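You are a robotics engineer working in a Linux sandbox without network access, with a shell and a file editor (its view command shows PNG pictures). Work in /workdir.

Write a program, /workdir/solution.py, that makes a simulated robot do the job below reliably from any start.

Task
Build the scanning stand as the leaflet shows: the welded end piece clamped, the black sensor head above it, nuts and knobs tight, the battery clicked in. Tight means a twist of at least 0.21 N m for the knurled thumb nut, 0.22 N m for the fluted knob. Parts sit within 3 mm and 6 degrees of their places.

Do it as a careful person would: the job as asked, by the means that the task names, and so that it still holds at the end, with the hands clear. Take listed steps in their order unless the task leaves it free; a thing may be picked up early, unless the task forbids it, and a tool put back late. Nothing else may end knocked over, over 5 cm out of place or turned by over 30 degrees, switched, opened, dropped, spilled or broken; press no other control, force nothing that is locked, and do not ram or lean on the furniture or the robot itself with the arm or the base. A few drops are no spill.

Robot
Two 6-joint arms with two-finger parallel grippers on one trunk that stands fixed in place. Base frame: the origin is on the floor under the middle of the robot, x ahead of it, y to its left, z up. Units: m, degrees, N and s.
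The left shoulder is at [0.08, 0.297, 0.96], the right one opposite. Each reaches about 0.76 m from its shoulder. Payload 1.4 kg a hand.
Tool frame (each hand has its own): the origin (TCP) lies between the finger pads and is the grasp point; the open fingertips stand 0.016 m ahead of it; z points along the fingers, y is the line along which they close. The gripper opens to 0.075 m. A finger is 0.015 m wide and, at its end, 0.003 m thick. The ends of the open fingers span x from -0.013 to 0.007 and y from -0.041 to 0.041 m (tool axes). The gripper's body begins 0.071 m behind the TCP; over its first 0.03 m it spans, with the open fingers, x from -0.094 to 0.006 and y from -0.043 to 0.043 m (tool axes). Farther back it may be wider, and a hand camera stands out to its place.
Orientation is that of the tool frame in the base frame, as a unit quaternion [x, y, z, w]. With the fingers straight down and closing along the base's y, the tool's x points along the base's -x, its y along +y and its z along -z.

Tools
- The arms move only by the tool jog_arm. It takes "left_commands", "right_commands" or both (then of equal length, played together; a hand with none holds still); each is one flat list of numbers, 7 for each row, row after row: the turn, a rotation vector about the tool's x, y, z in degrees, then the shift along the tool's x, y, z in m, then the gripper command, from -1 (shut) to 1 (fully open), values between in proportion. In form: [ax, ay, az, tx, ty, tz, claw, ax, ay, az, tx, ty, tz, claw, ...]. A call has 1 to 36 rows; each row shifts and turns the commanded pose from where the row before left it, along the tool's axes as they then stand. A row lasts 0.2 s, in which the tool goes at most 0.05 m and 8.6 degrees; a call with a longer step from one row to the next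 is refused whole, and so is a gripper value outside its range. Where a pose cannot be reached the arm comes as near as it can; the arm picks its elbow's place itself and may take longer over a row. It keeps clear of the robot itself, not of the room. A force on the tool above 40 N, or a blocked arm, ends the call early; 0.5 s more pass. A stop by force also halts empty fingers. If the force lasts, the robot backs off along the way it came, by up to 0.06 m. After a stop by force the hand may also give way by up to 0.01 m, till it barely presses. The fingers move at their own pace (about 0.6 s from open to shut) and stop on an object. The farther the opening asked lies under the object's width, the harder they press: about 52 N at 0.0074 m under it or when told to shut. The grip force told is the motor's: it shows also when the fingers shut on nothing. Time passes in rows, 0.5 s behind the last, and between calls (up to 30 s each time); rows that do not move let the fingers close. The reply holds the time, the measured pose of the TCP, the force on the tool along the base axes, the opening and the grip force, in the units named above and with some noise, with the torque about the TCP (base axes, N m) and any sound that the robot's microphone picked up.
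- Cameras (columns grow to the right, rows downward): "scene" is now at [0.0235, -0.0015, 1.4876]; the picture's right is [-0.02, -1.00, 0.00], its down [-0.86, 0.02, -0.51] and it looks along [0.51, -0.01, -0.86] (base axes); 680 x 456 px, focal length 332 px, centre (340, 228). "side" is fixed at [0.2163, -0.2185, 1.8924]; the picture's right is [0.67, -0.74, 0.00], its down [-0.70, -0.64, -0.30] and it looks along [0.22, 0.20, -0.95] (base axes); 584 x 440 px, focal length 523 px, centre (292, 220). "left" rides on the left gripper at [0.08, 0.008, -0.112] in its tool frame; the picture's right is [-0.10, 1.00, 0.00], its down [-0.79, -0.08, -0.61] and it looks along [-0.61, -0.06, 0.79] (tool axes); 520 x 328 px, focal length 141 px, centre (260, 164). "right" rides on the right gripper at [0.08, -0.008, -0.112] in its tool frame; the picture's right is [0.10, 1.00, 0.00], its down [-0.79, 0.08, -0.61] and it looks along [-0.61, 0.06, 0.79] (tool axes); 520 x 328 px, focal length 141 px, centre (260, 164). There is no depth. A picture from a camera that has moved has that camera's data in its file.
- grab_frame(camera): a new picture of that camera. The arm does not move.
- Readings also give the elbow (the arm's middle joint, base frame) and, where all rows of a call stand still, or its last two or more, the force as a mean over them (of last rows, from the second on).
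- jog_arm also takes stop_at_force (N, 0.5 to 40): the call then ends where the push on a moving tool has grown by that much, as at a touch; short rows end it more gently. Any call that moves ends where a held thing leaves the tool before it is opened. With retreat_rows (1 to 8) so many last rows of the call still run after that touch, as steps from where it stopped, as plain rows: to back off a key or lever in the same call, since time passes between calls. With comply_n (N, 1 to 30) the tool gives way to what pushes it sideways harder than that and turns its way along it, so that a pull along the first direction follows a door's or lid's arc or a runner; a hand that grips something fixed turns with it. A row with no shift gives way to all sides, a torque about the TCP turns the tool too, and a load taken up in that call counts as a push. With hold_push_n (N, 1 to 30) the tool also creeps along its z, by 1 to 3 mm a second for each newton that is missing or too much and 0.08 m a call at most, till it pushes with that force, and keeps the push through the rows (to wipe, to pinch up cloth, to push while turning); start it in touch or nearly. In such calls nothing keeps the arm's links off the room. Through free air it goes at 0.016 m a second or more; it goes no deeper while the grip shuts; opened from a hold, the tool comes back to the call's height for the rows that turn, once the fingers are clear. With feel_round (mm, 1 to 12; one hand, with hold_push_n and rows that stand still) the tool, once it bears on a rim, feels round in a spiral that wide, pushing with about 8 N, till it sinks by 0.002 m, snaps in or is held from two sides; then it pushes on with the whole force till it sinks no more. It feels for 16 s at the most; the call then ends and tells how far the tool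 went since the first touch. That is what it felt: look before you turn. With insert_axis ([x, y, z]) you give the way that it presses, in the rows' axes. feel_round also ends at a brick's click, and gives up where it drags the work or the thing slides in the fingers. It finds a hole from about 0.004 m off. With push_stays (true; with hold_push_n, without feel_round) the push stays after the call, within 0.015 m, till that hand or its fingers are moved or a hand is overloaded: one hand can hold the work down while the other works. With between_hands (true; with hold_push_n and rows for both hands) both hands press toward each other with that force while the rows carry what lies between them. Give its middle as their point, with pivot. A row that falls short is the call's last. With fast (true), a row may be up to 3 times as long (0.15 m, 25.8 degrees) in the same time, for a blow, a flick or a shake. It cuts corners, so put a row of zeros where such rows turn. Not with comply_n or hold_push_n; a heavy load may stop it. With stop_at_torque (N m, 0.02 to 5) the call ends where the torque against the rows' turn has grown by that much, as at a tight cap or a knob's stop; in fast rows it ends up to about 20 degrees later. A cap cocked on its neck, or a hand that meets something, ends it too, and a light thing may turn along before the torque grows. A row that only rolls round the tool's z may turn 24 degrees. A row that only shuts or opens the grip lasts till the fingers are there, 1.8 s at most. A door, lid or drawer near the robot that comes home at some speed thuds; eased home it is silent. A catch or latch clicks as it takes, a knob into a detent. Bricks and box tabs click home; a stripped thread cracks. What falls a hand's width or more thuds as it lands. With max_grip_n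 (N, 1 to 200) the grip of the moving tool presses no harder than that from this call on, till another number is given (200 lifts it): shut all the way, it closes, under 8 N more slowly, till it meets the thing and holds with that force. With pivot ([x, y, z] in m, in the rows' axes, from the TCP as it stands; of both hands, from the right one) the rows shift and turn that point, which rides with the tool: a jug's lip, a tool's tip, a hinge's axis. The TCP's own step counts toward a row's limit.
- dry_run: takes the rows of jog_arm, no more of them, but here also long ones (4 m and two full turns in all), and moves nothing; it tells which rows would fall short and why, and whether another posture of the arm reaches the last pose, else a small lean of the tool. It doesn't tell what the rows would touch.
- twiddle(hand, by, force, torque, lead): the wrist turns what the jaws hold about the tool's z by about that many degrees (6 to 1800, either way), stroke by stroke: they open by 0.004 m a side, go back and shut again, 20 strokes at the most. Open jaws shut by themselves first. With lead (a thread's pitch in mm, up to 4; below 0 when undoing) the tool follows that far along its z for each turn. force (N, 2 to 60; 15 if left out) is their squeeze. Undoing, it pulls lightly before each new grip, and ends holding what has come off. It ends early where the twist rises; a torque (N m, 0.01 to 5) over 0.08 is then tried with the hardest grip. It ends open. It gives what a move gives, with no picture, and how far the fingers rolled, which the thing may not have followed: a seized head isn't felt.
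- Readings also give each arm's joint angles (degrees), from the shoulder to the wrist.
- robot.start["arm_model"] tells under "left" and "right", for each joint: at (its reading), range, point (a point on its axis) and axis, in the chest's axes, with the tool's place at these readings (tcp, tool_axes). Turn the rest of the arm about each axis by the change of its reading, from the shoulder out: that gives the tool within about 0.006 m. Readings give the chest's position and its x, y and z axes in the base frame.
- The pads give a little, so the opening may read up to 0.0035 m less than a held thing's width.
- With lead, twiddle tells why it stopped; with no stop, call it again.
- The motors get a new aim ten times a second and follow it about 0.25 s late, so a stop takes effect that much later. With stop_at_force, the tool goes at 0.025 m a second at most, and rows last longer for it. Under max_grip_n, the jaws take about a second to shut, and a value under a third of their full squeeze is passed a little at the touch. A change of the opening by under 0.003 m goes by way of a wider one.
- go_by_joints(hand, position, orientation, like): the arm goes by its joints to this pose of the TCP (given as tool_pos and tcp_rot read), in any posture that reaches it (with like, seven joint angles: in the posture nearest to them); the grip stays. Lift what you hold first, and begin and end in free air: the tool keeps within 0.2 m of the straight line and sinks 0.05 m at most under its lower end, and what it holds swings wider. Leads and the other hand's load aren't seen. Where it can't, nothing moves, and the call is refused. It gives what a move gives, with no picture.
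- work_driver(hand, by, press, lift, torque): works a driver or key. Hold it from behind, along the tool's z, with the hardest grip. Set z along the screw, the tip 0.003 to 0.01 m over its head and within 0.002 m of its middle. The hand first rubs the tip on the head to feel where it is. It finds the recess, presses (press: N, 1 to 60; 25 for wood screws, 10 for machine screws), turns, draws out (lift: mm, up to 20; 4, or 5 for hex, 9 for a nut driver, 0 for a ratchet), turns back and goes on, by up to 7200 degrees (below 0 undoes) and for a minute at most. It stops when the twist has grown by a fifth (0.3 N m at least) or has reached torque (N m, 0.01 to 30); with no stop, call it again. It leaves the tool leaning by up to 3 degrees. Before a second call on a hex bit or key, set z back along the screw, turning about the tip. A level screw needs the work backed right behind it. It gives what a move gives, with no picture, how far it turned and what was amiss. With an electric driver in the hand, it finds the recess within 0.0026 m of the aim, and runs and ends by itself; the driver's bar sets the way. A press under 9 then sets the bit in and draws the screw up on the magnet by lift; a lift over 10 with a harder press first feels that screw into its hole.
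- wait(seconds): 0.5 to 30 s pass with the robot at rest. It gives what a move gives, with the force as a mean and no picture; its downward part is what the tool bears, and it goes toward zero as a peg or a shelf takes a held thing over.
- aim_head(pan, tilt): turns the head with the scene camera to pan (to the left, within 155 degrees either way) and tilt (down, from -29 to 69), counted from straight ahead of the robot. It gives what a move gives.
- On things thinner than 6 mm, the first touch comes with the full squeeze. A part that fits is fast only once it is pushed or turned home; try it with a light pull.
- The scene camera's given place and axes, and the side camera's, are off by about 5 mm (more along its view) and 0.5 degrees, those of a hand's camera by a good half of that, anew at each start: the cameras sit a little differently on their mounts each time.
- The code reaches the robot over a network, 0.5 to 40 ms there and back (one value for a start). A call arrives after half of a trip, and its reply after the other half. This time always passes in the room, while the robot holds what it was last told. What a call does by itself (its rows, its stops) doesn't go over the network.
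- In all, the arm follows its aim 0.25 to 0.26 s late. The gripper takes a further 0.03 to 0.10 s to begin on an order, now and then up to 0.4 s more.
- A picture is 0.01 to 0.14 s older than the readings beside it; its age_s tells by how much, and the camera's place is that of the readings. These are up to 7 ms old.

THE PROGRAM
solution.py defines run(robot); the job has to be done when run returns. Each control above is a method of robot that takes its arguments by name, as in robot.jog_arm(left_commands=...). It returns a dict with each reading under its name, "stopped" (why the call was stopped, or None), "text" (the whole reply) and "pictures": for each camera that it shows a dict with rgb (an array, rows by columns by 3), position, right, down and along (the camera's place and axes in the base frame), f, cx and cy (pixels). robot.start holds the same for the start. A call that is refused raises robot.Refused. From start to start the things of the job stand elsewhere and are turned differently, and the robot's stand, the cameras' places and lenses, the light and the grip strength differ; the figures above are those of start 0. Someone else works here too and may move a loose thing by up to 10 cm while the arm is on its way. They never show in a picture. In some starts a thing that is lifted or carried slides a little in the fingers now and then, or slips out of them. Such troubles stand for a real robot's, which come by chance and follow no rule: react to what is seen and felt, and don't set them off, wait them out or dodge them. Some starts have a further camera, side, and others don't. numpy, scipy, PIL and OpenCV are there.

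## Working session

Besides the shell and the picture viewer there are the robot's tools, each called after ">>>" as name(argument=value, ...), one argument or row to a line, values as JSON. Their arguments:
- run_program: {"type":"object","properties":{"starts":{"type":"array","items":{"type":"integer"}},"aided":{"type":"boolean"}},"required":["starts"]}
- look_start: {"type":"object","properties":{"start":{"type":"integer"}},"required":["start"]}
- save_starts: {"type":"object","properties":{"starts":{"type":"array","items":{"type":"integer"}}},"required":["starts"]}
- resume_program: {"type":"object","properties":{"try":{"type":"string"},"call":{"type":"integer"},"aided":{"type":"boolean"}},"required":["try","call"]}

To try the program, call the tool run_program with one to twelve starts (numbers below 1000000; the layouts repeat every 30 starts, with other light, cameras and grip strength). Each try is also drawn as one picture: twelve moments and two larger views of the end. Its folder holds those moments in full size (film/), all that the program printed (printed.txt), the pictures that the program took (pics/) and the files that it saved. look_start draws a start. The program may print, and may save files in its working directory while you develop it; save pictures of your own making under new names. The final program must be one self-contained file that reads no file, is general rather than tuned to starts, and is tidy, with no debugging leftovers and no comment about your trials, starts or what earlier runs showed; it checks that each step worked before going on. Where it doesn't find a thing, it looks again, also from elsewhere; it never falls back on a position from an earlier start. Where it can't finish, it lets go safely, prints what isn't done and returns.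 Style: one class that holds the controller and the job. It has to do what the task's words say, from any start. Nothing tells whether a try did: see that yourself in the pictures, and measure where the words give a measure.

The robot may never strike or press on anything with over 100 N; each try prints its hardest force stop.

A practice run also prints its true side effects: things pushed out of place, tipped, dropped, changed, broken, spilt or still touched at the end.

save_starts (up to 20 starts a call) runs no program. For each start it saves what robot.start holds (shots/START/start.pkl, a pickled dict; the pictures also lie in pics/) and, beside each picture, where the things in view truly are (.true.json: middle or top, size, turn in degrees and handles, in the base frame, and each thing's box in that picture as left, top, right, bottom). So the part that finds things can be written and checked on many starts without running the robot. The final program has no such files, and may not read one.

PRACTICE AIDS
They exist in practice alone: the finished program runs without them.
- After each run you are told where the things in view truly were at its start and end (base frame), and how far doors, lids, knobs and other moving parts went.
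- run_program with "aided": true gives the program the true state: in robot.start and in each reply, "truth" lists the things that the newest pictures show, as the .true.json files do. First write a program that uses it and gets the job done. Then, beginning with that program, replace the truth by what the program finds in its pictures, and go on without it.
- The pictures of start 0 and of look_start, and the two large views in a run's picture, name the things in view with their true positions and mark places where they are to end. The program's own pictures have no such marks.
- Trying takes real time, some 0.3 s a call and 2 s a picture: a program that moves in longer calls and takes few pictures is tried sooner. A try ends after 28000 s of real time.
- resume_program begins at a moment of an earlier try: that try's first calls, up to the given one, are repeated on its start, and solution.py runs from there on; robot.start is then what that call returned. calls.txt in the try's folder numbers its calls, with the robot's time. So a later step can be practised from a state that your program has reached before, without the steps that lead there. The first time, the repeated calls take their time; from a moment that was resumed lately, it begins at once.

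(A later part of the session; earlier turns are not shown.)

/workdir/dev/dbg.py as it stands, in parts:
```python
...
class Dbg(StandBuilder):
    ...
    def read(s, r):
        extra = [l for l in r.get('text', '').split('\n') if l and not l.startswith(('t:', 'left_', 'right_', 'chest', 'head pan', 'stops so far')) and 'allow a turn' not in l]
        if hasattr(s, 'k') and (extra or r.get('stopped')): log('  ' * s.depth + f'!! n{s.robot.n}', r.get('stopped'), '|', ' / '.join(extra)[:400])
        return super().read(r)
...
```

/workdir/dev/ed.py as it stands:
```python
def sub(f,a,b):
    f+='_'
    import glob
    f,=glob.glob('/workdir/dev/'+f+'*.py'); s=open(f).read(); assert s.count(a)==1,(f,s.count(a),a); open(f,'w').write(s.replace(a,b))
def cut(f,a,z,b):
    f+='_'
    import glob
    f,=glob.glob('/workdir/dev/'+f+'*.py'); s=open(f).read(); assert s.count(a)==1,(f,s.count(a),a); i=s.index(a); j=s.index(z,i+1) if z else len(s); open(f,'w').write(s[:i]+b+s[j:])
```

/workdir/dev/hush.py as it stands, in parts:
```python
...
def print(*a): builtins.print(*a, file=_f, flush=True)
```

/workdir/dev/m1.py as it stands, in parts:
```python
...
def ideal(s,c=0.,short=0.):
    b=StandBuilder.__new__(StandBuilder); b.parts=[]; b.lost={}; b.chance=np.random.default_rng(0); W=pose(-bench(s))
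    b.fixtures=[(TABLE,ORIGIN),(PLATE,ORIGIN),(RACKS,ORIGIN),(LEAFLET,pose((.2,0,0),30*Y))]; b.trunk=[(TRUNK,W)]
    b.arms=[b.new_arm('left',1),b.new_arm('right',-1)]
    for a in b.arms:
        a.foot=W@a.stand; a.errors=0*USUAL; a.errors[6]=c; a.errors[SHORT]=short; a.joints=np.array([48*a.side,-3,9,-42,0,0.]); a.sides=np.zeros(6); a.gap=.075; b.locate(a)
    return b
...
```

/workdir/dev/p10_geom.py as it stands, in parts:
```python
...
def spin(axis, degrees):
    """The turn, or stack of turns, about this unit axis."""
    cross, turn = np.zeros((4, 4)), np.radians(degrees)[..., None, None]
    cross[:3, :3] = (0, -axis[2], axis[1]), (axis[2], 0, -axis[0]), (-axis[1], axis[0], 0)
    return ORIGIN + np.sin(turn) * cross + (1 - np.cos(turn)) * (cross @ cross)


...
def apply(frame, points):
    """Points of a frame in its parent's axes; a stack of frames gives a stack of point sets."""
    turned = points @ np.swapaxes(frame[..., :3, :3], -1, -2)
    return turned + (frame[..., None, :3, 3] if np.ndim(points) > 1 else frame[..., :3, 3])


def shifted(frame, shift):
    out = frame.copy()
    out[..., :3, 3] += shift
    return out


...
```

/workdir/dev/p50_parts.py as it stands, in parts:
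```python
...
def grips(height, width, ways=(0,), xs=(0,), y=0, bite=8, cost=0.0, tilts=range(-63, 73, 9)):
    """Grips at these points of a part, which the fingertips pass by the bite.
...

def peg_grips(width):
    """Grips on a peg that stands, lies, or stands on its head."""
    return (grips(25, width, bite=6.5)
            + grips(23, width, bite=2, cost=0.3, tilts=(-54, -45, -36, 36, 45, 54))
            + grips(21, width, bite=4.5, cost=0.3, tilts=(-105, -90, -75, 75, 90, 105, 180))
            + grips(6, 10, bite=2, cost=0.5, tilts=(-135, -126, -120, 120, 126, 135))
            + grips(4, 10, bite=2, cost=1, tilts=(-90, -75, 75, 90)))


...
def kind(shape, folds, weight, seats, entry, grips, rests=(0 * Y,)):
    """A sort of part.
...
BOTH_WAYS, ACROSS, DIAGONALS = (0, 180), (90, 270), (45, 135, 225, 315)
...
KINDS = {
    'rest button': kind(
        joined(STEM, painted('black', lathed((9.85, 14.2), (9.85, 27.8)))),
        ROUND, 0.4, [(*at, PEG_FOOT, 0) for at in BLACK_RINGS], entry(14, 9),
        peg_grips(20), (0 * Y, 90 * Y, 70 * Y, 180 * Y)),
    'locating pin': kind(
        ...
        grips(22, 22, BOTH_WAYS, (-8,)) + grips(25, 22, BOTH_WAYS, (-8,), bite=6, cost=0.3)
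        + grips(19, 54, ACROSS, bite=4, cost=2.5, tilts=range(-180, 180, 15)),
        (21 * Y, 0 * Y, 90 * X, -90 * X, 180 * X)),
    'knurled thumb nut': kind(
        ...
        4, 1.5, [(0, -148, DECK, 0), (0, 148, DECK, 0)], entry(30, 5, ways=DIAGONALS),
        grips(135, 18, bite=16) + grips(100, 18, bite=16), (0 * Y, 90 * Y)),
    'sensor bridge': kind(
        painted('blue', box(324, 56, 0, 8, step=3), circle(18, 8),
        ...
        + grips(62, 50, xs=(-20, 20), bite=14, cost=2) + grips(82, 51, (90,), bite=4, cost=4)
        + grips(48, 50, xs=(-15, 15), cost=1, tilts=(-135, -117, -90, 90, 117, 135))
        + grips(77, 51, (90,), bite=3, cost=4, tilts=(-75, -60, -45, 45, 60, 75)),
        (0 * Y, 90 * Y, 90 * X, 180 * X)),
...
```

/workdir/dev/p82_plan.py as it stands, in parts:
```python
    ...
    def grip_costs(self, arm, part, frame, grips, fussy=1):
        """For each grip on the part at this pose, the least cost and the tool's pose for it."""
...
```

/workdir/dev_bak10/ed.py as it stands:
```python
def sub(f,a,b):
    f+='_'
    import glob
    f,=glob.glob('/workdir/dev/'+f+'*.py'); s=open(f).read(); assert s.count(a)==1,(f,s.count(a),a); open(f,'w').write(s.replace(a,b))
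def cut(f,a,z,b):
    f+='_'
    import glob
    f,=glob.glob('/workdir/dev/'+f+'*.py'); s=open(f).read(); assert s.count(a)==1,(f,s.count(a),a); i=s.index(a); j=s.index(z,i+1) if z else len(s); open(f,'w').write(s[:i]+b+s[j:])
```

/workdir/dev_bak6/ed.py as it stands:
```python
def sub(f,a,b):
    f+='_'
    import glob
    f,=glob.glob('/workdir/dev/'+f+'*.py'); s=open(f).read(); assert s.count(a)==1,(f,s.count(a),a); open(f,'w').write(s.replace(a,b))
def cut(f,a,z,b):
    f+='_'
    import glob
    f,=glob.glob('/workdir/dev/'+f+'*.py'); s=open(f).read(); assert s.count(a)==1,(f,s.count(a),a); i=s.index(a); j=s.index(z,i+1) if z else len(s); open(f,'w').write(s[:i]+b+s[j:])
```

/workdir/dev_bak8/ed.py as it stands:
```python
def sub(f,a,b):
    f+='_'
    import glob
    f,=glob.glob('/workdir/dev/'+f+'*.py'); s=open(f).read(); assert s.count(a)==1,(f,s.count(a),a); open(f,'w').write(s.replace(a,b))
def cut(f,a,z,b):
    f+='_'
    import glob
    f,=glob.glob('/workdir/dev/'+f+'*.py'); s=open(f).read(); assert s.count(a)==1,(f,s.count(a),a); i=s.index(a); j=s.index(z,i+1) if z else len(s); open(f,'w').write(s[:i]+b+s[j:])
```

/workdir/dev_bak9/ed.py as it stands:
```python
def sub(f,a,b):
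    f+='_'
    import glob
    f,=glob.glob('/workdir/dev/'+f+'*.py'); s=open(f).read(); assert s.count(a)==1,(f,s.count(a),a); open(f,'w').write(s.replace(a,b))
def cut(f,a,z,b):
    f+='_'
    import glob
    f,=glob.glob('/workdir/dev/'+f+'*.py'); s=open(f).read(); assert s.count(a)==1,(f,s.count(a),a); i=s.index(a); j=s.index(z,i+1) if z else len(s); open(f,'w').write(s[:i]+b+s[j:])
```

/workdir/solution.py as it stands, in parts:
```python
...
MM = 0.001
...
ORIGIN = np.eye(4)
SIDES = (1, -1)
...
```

```bash
cd /workdir/dev; cat /tmp/a1.txt; cat p40_arm.py
```

```text
strap clamp 1 ['p22 p22 OK', 'p22 OK', 'p22 OK', 'p22 p22 OK']
strap clamp 2 ['X', 'p54 p54 p22 OK', 'd0 p54 p54 p22 OK', 'p54 X']
strap clamp 3 ['p54 X', 'p54 p22 OK', 'p54 X', 'p54 X']
# ------------------------------------------------------------------- arms

AXES = (Z, Y, Y, Y, X, Z)
LINKS = pose([(0.02, 0, 0), (0, 0, 0.264), (0.245, 0, 0.06), (0, 0, -0.074), (0, 0, 0),
              (-0.044, 0, -0.1663)])
MASSES = [(1, 1.47, (0, 0, 0.13)), (2, 0.98, (0.12, 0, 0.055)), (3, 0.47, (0.055, 0, -0.055)),
          (4, 0.4, (0, 0, 0)), (5, 0.6, (0, 0, -0.055))]
ZERO_READINGS = np.array([0, 0, 90, 90, 90, 0])
STRAIGHT = -76.24
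LOWEST = np.array([-140, -80, STRAIGHT + 8, -174, -84, -117])
HIGHEST = np.array([140, 115, 80, -4, 84, 117])
RESERVE = np.array([2, 2, 6, 1.8, 3, 0.8])
FINGERS_DOWN = spin(Y, 180)
EYE = np.array([0.08, 0, -0.112])

# About how far each joint trails its command through friction, and its N m for each degree.
DRAG = np.array([0.27, 0.8, 0.6, 0.65, 0.35, 0.4])
STIFFNESS = np.radians([80, 80, 80, 10, 10, 10])

# What the readings may be off by: small motions of the camera on the hand, of the arm's foot and
# of the hand; the joints' offsets, their give for each N m and their play; and the loss of reach
# with the elbow nearly straight. USUAL holds the likeliest values and DOUBT their sigmas.
MOUNT, FOOT, WANDER, OFFSET, GIVE, PLAY = (slice(first, first + 6) for first in range(0, 36, 6))
SHORT = 36
USUAL = np.r_[np.zeros(24), (0, 0.05, 0.035, 0.5, 0.9, 0), (0.16, 0.05, 0, 0, 0.05, 0.05), 3 * MM]
DOUBT = np.r_[[3 * MM] * 3, [0.25] * 3, [10 * MM] * 3, [1.0] * 3, [0.8 * MM] * 3, [0.25] * 3,
              (1, 1, 1, 3, 2, 4), (0.01, 0.03, 0.03, 0.25, 0.4, 0.01), [0.06] * 6, 3 * MM]

UPPER_ARM, FOREARM = 0.264, np.hypot(0.245, 0.06)
BENDS = np.linspace(0, 175, 701)
SPANS = np.abs(UPPER_ARM + FOREARM * np.exp(1j * np.radians(BENDS)))


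def straightness(bend):
    """How strongly an error of reach tells on the elbow; 1 at a bend of 20 degrees."""
    lever = np.sin(np.radians(np.maximum(bend, 6) / 2))
    return 0.188 * lever / (lever ** 2 + 0.0025)


def chain(joints, short=0.0):
    """The poses of the six links and of the tool, in the axes of the arm's foot."""
    frames, frame = [], np.eye(4)
    for k in range(6):
        frames.append(frame @ spin(AXES[k], joints[..., k]))
        frame = frames[-1] @ LINKS[k]
        if k == 2:
            loss = np.asarray(short * straightness(joints[..., 2] - STRAIGHT) ** 2)[..., None]
            frame = shifted(frame, -loss * unit((frame - frames[1])[..., :3, 3]))
    return frames + [frame @ FINGERS_DOWN]


def joints_for(tool, short=0.0):
    """The joint angles for a tool pose in the foot's axes; out of reach the arm is straight."""
    wrist = apply(tool, np.array([-0.044, 0, -0.1663]))
    swing = heading(wrist)
    hand = (spin(Z, -swing) @ tool @ FINGERS_DOWN)[..., :3, :3]
    pitch = np.arctan2(hand[..., 0, 2], hand[..., 2, 2])
    out = np.hypot(wrist[..., 0], wrist[..., 1]) - 0.02 + 0.074 * np.sin(pitch)
    up = wrist[..., 2] + 0.074 * np.cos(pitch)
    spans = SPANS - short * straightness(BENDS) ** 2
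    widest = np.argmax(spans)
    bend = np.radians(np.interp(-np.hypot(out, up), -spans[widest:], BENDS[widest:], left=0))
    shoulder = np.arctan2(out, up) - np.angle(UPPER_ARM + FOREARM * np.exp(1j * bend))
    elbow = bend + np.radians(STRAIGHT)
    rest = [shoulder, elbow, pitch - shoulder - elbow, -np.arcsin(hand[..., 1, 2].clip(-1, 1)),
            np.arctan2(hand[..., 1, 0], hand[..., 1, 1])]
    return np.stack([swing, *np.degrees(rest)], -1)


def weight_torques(joints):
    frames, torques = chain(joints), np.zeros_like(joints)
    for link, mass, centre in MASSES:
        at = apply(frames[link], np.array(centre, float))
        for k in range(link + 1):
            moment = np.cross(at - frames[k][..., :3, 3], -9.81 * mass * Z)
            torques[..., k] += np.sum(moment * (frames[k][..., :3, :3] @ AXES[k]), -1)
    return torques


def strain(joints, point, force):
    """How far the command must lead the joints to exert a force at this point of the tool."""
    *frames, tool = chain(joints)
    torques = [np.sum(np.cross(apply(tool, point) - frame[..., :3, 3], force)
                      * (frame[..., :3, :3] @ axis), -1) for frame, axis in zip(frames, AXES)]
    return np.stack(torques, -1) / STIFFNESS


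def joint_errors(errors, joints, sides):
    """By how much the joints truly stand off their readings, on these sides of their play."""
    return (errors[..., OFFSET] + errors[..., GIVE] * weight_torques(joints)
            - errors[..., PLAY] * sides)


def true_tool(arm, errors):
    """Where the tool truly is on the bench, given these errors of the readings."""
    joints = arm.joints + joint_errors(errors, arm.joints, arm.sides)
    return (small_motion(errors[..., FOOT]) @ arm.foot @ chain(joints, errors[..., SHORT])[-1]
            @ small_motion(errors[..., WANDER]))


def true_chain(arm, joints):
    """The links and the tool on the bench, at these true joint angles."""
    foot = small_motion(arm.errors[FOOT]) @ arm.foot
    return foot @ np.array(chain(joints, arm.errors[SHORT]))


def posture(arm, tools):
    """The true joint angles that put the tool at these poses on the bench."""
    foot, wander = small_motion(arm.errors[FOOT]) @ arm.foot, small_motion(arm.errors[WANDER])
    return joints_for(inverse(foot) @ tools @ inverse(wander), arm.errors[SHORT])


def leeway(arm, joints):
    """How far the joint nearest to its limit is from it, be it truly or as it reads."""
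    both = np.array([joints, joints - arm.errors[OFFSET]])
    return np.minimum(both - LOWEST, HIGHEST - both).min((0, -1))


# A finger from its tip to its root: z, the least x and the thickness.
FINGER = np.array([(16, -5, 2.5), (10, -10, 3.2), (-8, -23, 6), (-34, -54, 16), (-52, -94, 23),
                   (-71, -94, 23)])


def finger_outline(gap):
    half = gap / 2 / MM
    line = [(6.5, half + 22.95, -50), (6.5, half + 16, -34), (6.5, half + 5.9, -8),
            (6.5, half + 2.57, 14.2), (6.5, half, 14.2), (-10.1, half, 10), (-24, half, -10),
            (-35.2, half, -28)]
    facing = np.array([0.6, 0, -0.8])
    return joined(*[drawn(np.array(line) * (1, s, 1), facing, closed=False) for s in SIDES])


@cache
def hand_shape(gap_mm):
    pieces = [solid(corners_of((-94, 8), (-50, 50), (-105, -68)), 50),
              lathed((34, -105), (34, -200), x=-44)]
    for s in SIDES:
        for section in (FINGER[:3], FINGER[2:]):
            pieces.append(solid(np.vstack([
                corners_of((x, 6.5), (s * gap_mm / 2, s * (gap_mm / 2 + thick)), (z,))
                for z, x, thick in section]), 50))
    return joined(*pieces)


@cache
def hand_balls(side, gap_mm):
    """Balls, as rows of place and radius in the tool's axes, that cover the hand and camera."""
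    balls = [(x, y, -88, 23) for x in (-77, -44, -11) for y in (-33, 0, 33)]
    balls += [(-44, 0, z, 40) for z in (-125, -155, -185)] + [(84, 8 * side, -117, 21)]
    balls += [(x, 4 * side, -120, 11) for x in (5, 22, 39, 56)]
    balls += [(-91, s * (gap_mm / 2 + y), -55.5, 5) for s in SIDES for y in (3, 20)]
    for z in (14, 9, 3, -4, -12, -22, -33, -45, -58):
        least, thick = (np.interp(-z, -FINGER[:, 0], FINGER[:, k]) for k in (1, 2))
        radius = thick / 2 + np.interp(-z, (-14, 20), (0.6, 3))
        count = int((6.5 - least - thick) / (1.6 * radius + 1)) + 2
        balls += [(x, s * (gap_mm + thick) / 2, z, radius) for s in SIDES
                  for x in np.linspace(least + thick / 2, 6.5 - thick / 2, count)]
    return np.array(balls) * MM


TRUNK = joined(box(496, 960, 0, 905, x=-57), lathed((70, 900), (70, 1550)),
               *[lathed((80, 900), (80, 1000), x=60, y=300 * s) for s in SIDES])
LINK_BALLS = {2: np.array([(x, 0, 60, 42) for x in (50, 100, 150, 200, 245)]) * MM,
              3: np.array([(45, 0, -25, 42), (45, 0, -74, 45), (0, 0, -74, 42)]) * MM}
LINK_SHAPES = {1: joined(box(90, 100, -50, 310)), 2: joined(box(330, 90, -45, 100, x=120)),
               3: joined(box(130, 90, -115, 40, x=25)), 6: joined(box(100, 46, -134, -98, x=52))}


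def arm_bodies(arm):
    """The arm's links and its hand as (shape, pose) bodies."""
    frames = true_chain(arm, arm.posture)
    return ([(shape, frames[link]) for link, shape in LINK_SHAPES.items()]
            + [(hand_shape(round(arm.gap / MM)), arm.tool)])


def arm_room(arm, joints, gap, bodies, load=np.zeros((0, 4)), enough=0.03):
    """The arm's distance from the bodies in these postures; load holds more balls on the hand."""
    frames = true_chain(arm, joints)
    balls = {**LINK_BALLS, 6: np.r_[hand_balls(arm.side, round(gap / MM)), load]}
    centres = [apply(frames[link], rows[:, :3]) for link, rows in balls.items()]
    radii = np.vstack(list(balls.values()))[:, 3]
    return room(np.concatenate(centres, -2), radii, bodies, enough)


def room(centres, radii, bodies, enough=0.03):
    """For each set of balls, the least distance to these bodies, capped at enough."""
    points = centres.reshape(-1, 3)
    radii = np.broadcast_to(radii, centres.shape[:-1]).ravel()
    free = np.full(len(points), enough)
    for shape, frame in bodies:
        corners = apply(frame, shape.points)
        near = np.arange(len(points))
        for k in (2, 1, 0):
            at, margin = points[near, k], radii[near] + enough
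            near = near[(at > corners[:, k].min() - margin) & (at < corners[:, k].max() + margin)]
        local = apply(inverse(frame), points[near])
        for one in shape.solids if len(near) else ():
            off = local - one.middle
            over = np.abs(off) - one.half
            if one.round:
                over = np.c_[np.hypot(off[:, 0], off[:, 1]) - one.half[0], over[:, 2]]
            distance = np.linalg.norm(over.clip(0, None), axis=1) + over.max(1).clip(None, 0)
            free[near] = np.minimum(free[near], distance - radii[near])
    return free.reshape(centres.shape[:-1]).min(-1)
```

```bash
cd /workdir/dev; cat > an78.py <<'E'
exec(open('m1.py').read())
name=[k for k in KINDS if sys.argv[1] in k][0]; kind=KINDS[name]
s=ideal(0); s.carrier=ORIGIN; a=s.arms[1]
for at in ([0,-.3,0],[-.12,-.3,0]):
 for r,rest in enumerate(kind.rests):
  if r not in map(int,sys.argv[2].split(',')): continue
  row=[]
  for yaw in range(0,360,30):
    F=spin(Z,yaw)@rest; F=shifted(F,-apply(F,kind.shape.middle)*(1,1,0)+np.array(at))
    p=Record(name=name,kind=kind,pose=F,seat=None,berthed=False); s.parts=[p]
    G=[g for g in kind.grips if g.width>float(sys.argv[3])*MM]
    c,T=s.grip_costs(a,p,F,G,0.5); ok=np.isfinite(c)
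    lean=np.degrees(np.arcsin(T[ok][:,2,0]))
    row.append('%d:%s'%(yaw,('%d..%d'%(lean.min(),lean.max())) if ok.any() else '-'))
  print(at,r,' '.join(row))
E
export PYTHONPATH=.:$PYTHONPATH OMP_NUM_THREADS=1; python3 an78.py clamp 1,2,4 30; python3 an78.py post 0,1 1; cat /tmp/a1.txt
```

```text
[0, -0.3, 0] 1 0:-45..30 30:-45..30 60:-45..15 90:-45..0 120:-45..15 150:-45..30 180:-45..30 210:-45..30 240:-45..15 270:-45..0 300:-45..15 330:-45..30
[0, -0.3, 0] 2 0:-45..30 30:-30..30 60:-45..14 90:-45..0 120:-45..14 150:-45..30 180:-45..30 210:-30..14 240:-45..14 270:-45..0 300:-45..14 330:-45..29
[0, -0.3, 0] 4 0:-30..29 30:-30..30 60:-30..14 90:-30..0 120:-30..14 150:-30..30 180:-30..30 210:-30..29 240:-30..15 270:-30..0 300:-30..15 330:-30..29
[-0.12, -0.3, 0] 1 0:-45..30 30:-45..30 60:-45..30 90:-29..30 120:-45..30 150:-45..30 180:-45..30 210:-45..30 240:-45..30 270:-29..30 300:-45..30 330:-45..30
[-0.12, -0.3, 0] 2 0:-45..30 30:-45..30 60:-45..29 90:-45..29 120:-45..29 150:-45..30 180:-45..30 210:-45..30 240:-45..30 270:-30..30 300:-45..30 330:-45..30
[-0.12, -0.3, 0] 4 0:-30..30 30:-30..30 60:-30..29 90:-30..29 120:-30..29 150:-30..30 180:-30..30 210:-30..30 240:-30..30 270:-30..30 300:-30..30 330:-30..30
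[0, -0.3, 0] 0 0:-72..53 30:-72..62 60:-72..62 90:-72..53 120:-72..62 150:-72..62 180:-72..53 210:-72..62 240:-72..62 270:-72..53 300:-72..62 330:-72..62
[0, -0.3, 0] 1 0:- 30:- 60:- 90:- 120:- 150:- 180:- 210:- 240:- 270:- 300:- 330:-
[-0.12, -0.3, 0] 0 0:-54..62 30:-72..62 60:-72..62 90:-54..62 120:-72..62 150:-72..62 180:-54..62 210:-72..62 240:-72..62 270:-54..62 300:-72..62 330:-72..62
[-0.12, -0.3, 0] 1 0:- 30:- 60:- 90:- 120:- 150:- 180:- 210:- 240:- 270:- 300:- 330:-
strap clamp 1 ['p22 p22 OK', 'p22 OK', 'p22 OK', 'p22 p22 OK']
strap clamp 2 ['X', 'p54 p54 p22 OK', 'd0 p54 p54 p22 OK', 'p54 X']
strap clamp 3 ['p54 X', 'p54 p22 OK', 'p54 X', 'p54 X']
```

```bash
cd /workdir/dev; pkill -f an77.py; cat > /tmp/e.py <<'E'
from ed import *
sub('p50',"""        + grips(19, 54, ACROSS, bite=4, cost=2.5, tilts=range(-180, 180, 15)),
""","""        + grips(20, 54, ACROSS, bite=2, cost=2.5, tilts=either(39, 45, 51, 57, 75, 90, 105))
        + grips(8, 10, ACROSS, (-22,), bite=2, cost=1, tilts=either(123, 129, 135, 141, 165)),
""")
sub('p50',"""def peg_grips(width):""","""def either(*tilts):
    return np.outer(SIDES, tilts).ravel()


def peg_grips(width):""")
sub('p50',"tilts=(-54, -45, -36, 36, 45, 54))","tilts=either(36, 45, 54))")
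sub('p50',"tilts=(-135, -126, -120, 120, 126, 135))","tilts=either(120, 126, 135))")
sub('p50',"tilts=(-90, -75, 75, 90))","tilts=either(75, 90))")
sub('p50',"tilts=(-135, -117, -90, 90, 117, 135))","tilts=either(90, 117, 135))")
sub('p50',"tilts=(-75, -60, -45, 45, 60, 75))","tilts=either(45, 60, 75))")
sub('p50',"""grips(135, 18, bite=16) + grips(100, 18, bite=16), (0 * Y, 90 * Y)),""",
"""grips(135, 18, bite=16) + grips(100, 18, bite=16)
        + grips(90, 18, bite=2, cost=2.5, tilts=either(45, 54, 63, 75, 90, 105)), (0 * Y, 90 * Y)),""")
E
PYTHONPATH=. python3 /tmp/e.py
export PYTHONPATH=.:$PYTHONPATH OMP_NUM_THREADS=1; python3 an78.py clamp 1,2,4 1 | head -3;  python3 an78.py post 1 1; (timeout 550 python3 an77.py clamp > /tmp/a1.txt 2>&1 &) ; timeout 550 python3 an77.py post battery > /tmp/a2.txt 2>&1; sleep 25; cat /tmp/a1.txt /tmp/a2.txt
```

```text
[0, -0.3, 0] 1 0:-54..39 30:-54..8 60:-54..45 90:-54..45 120:-51..35 150:-54..39 180:-54..39 210:-54..8 240:-54..45 270:-54..45 300:-51..26 330:-54..39
[0, -0.3, 0] 2 0:-50..38 30:-45..39 60:-51..14 90:-51..0 120:-51..14 150:-51..39 180:-51..39 210:-39..14 240:-50..14 270:-50..0 300:-50..14 330:-50..38
[0, -0.3, 0] 4 0:-50..38 30:-51..39 60:-51..14 90:-51..-15 120:-51..-15 150:-51..39 180:-51..39 210:-45..15 240:-50..-14 270:-50..-14 300:-50..15 330:-50..38
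[0, -0.3, 0] 1 0:-15..0 30:-15..14 60:-15..26 90:-26..14 120:-36..26 150:-45..14 180:-45..0 210:-45..14 240:-45..35 270:-45..35 300:-15..26 330:-15..14
[-0.12, -0.3, 0] 1 0:-15..26 30:-15..35 60:-15..35 90:-45..35 120:-45..35 150:-45..14 180:-26..14 210:-45..14 240:-45..35 270:-45..35 300:-15..35 330:-15..35
strap clamp 1 ['p22 p22 OK', 'p22 OK', 'p22 OK', 'p22 p22 OK']
strap clamp 2 ['p10 p54 p22 OK', 'p54 p22 OK', 'p10 p54 p22 OK', 'p54 p54 p22 OK']
strap clamp 3 ['p54 p54 p22 OK', 'p54 p22 OK', 'p54 p22 OK', 'p54 p54 p22 OK']
square post 1 ['p18 OK', 'p18 OK', 'p18 OK', 'p18 OK']
battery 1 ['p44 p44 OK', 'p44 OK', 'p44 p44 OK', 'p44 p44 OK']
battery 2 ['p32 OK', 'p32 OK', 'p32 p32 OK', 'p32 p32 OK']
battery 3 ['p44 p44 p44 p44 OK', 'p44 p44 OK', 'p44 p44 p44 OK', 'p44 p44 p44 OK']
```

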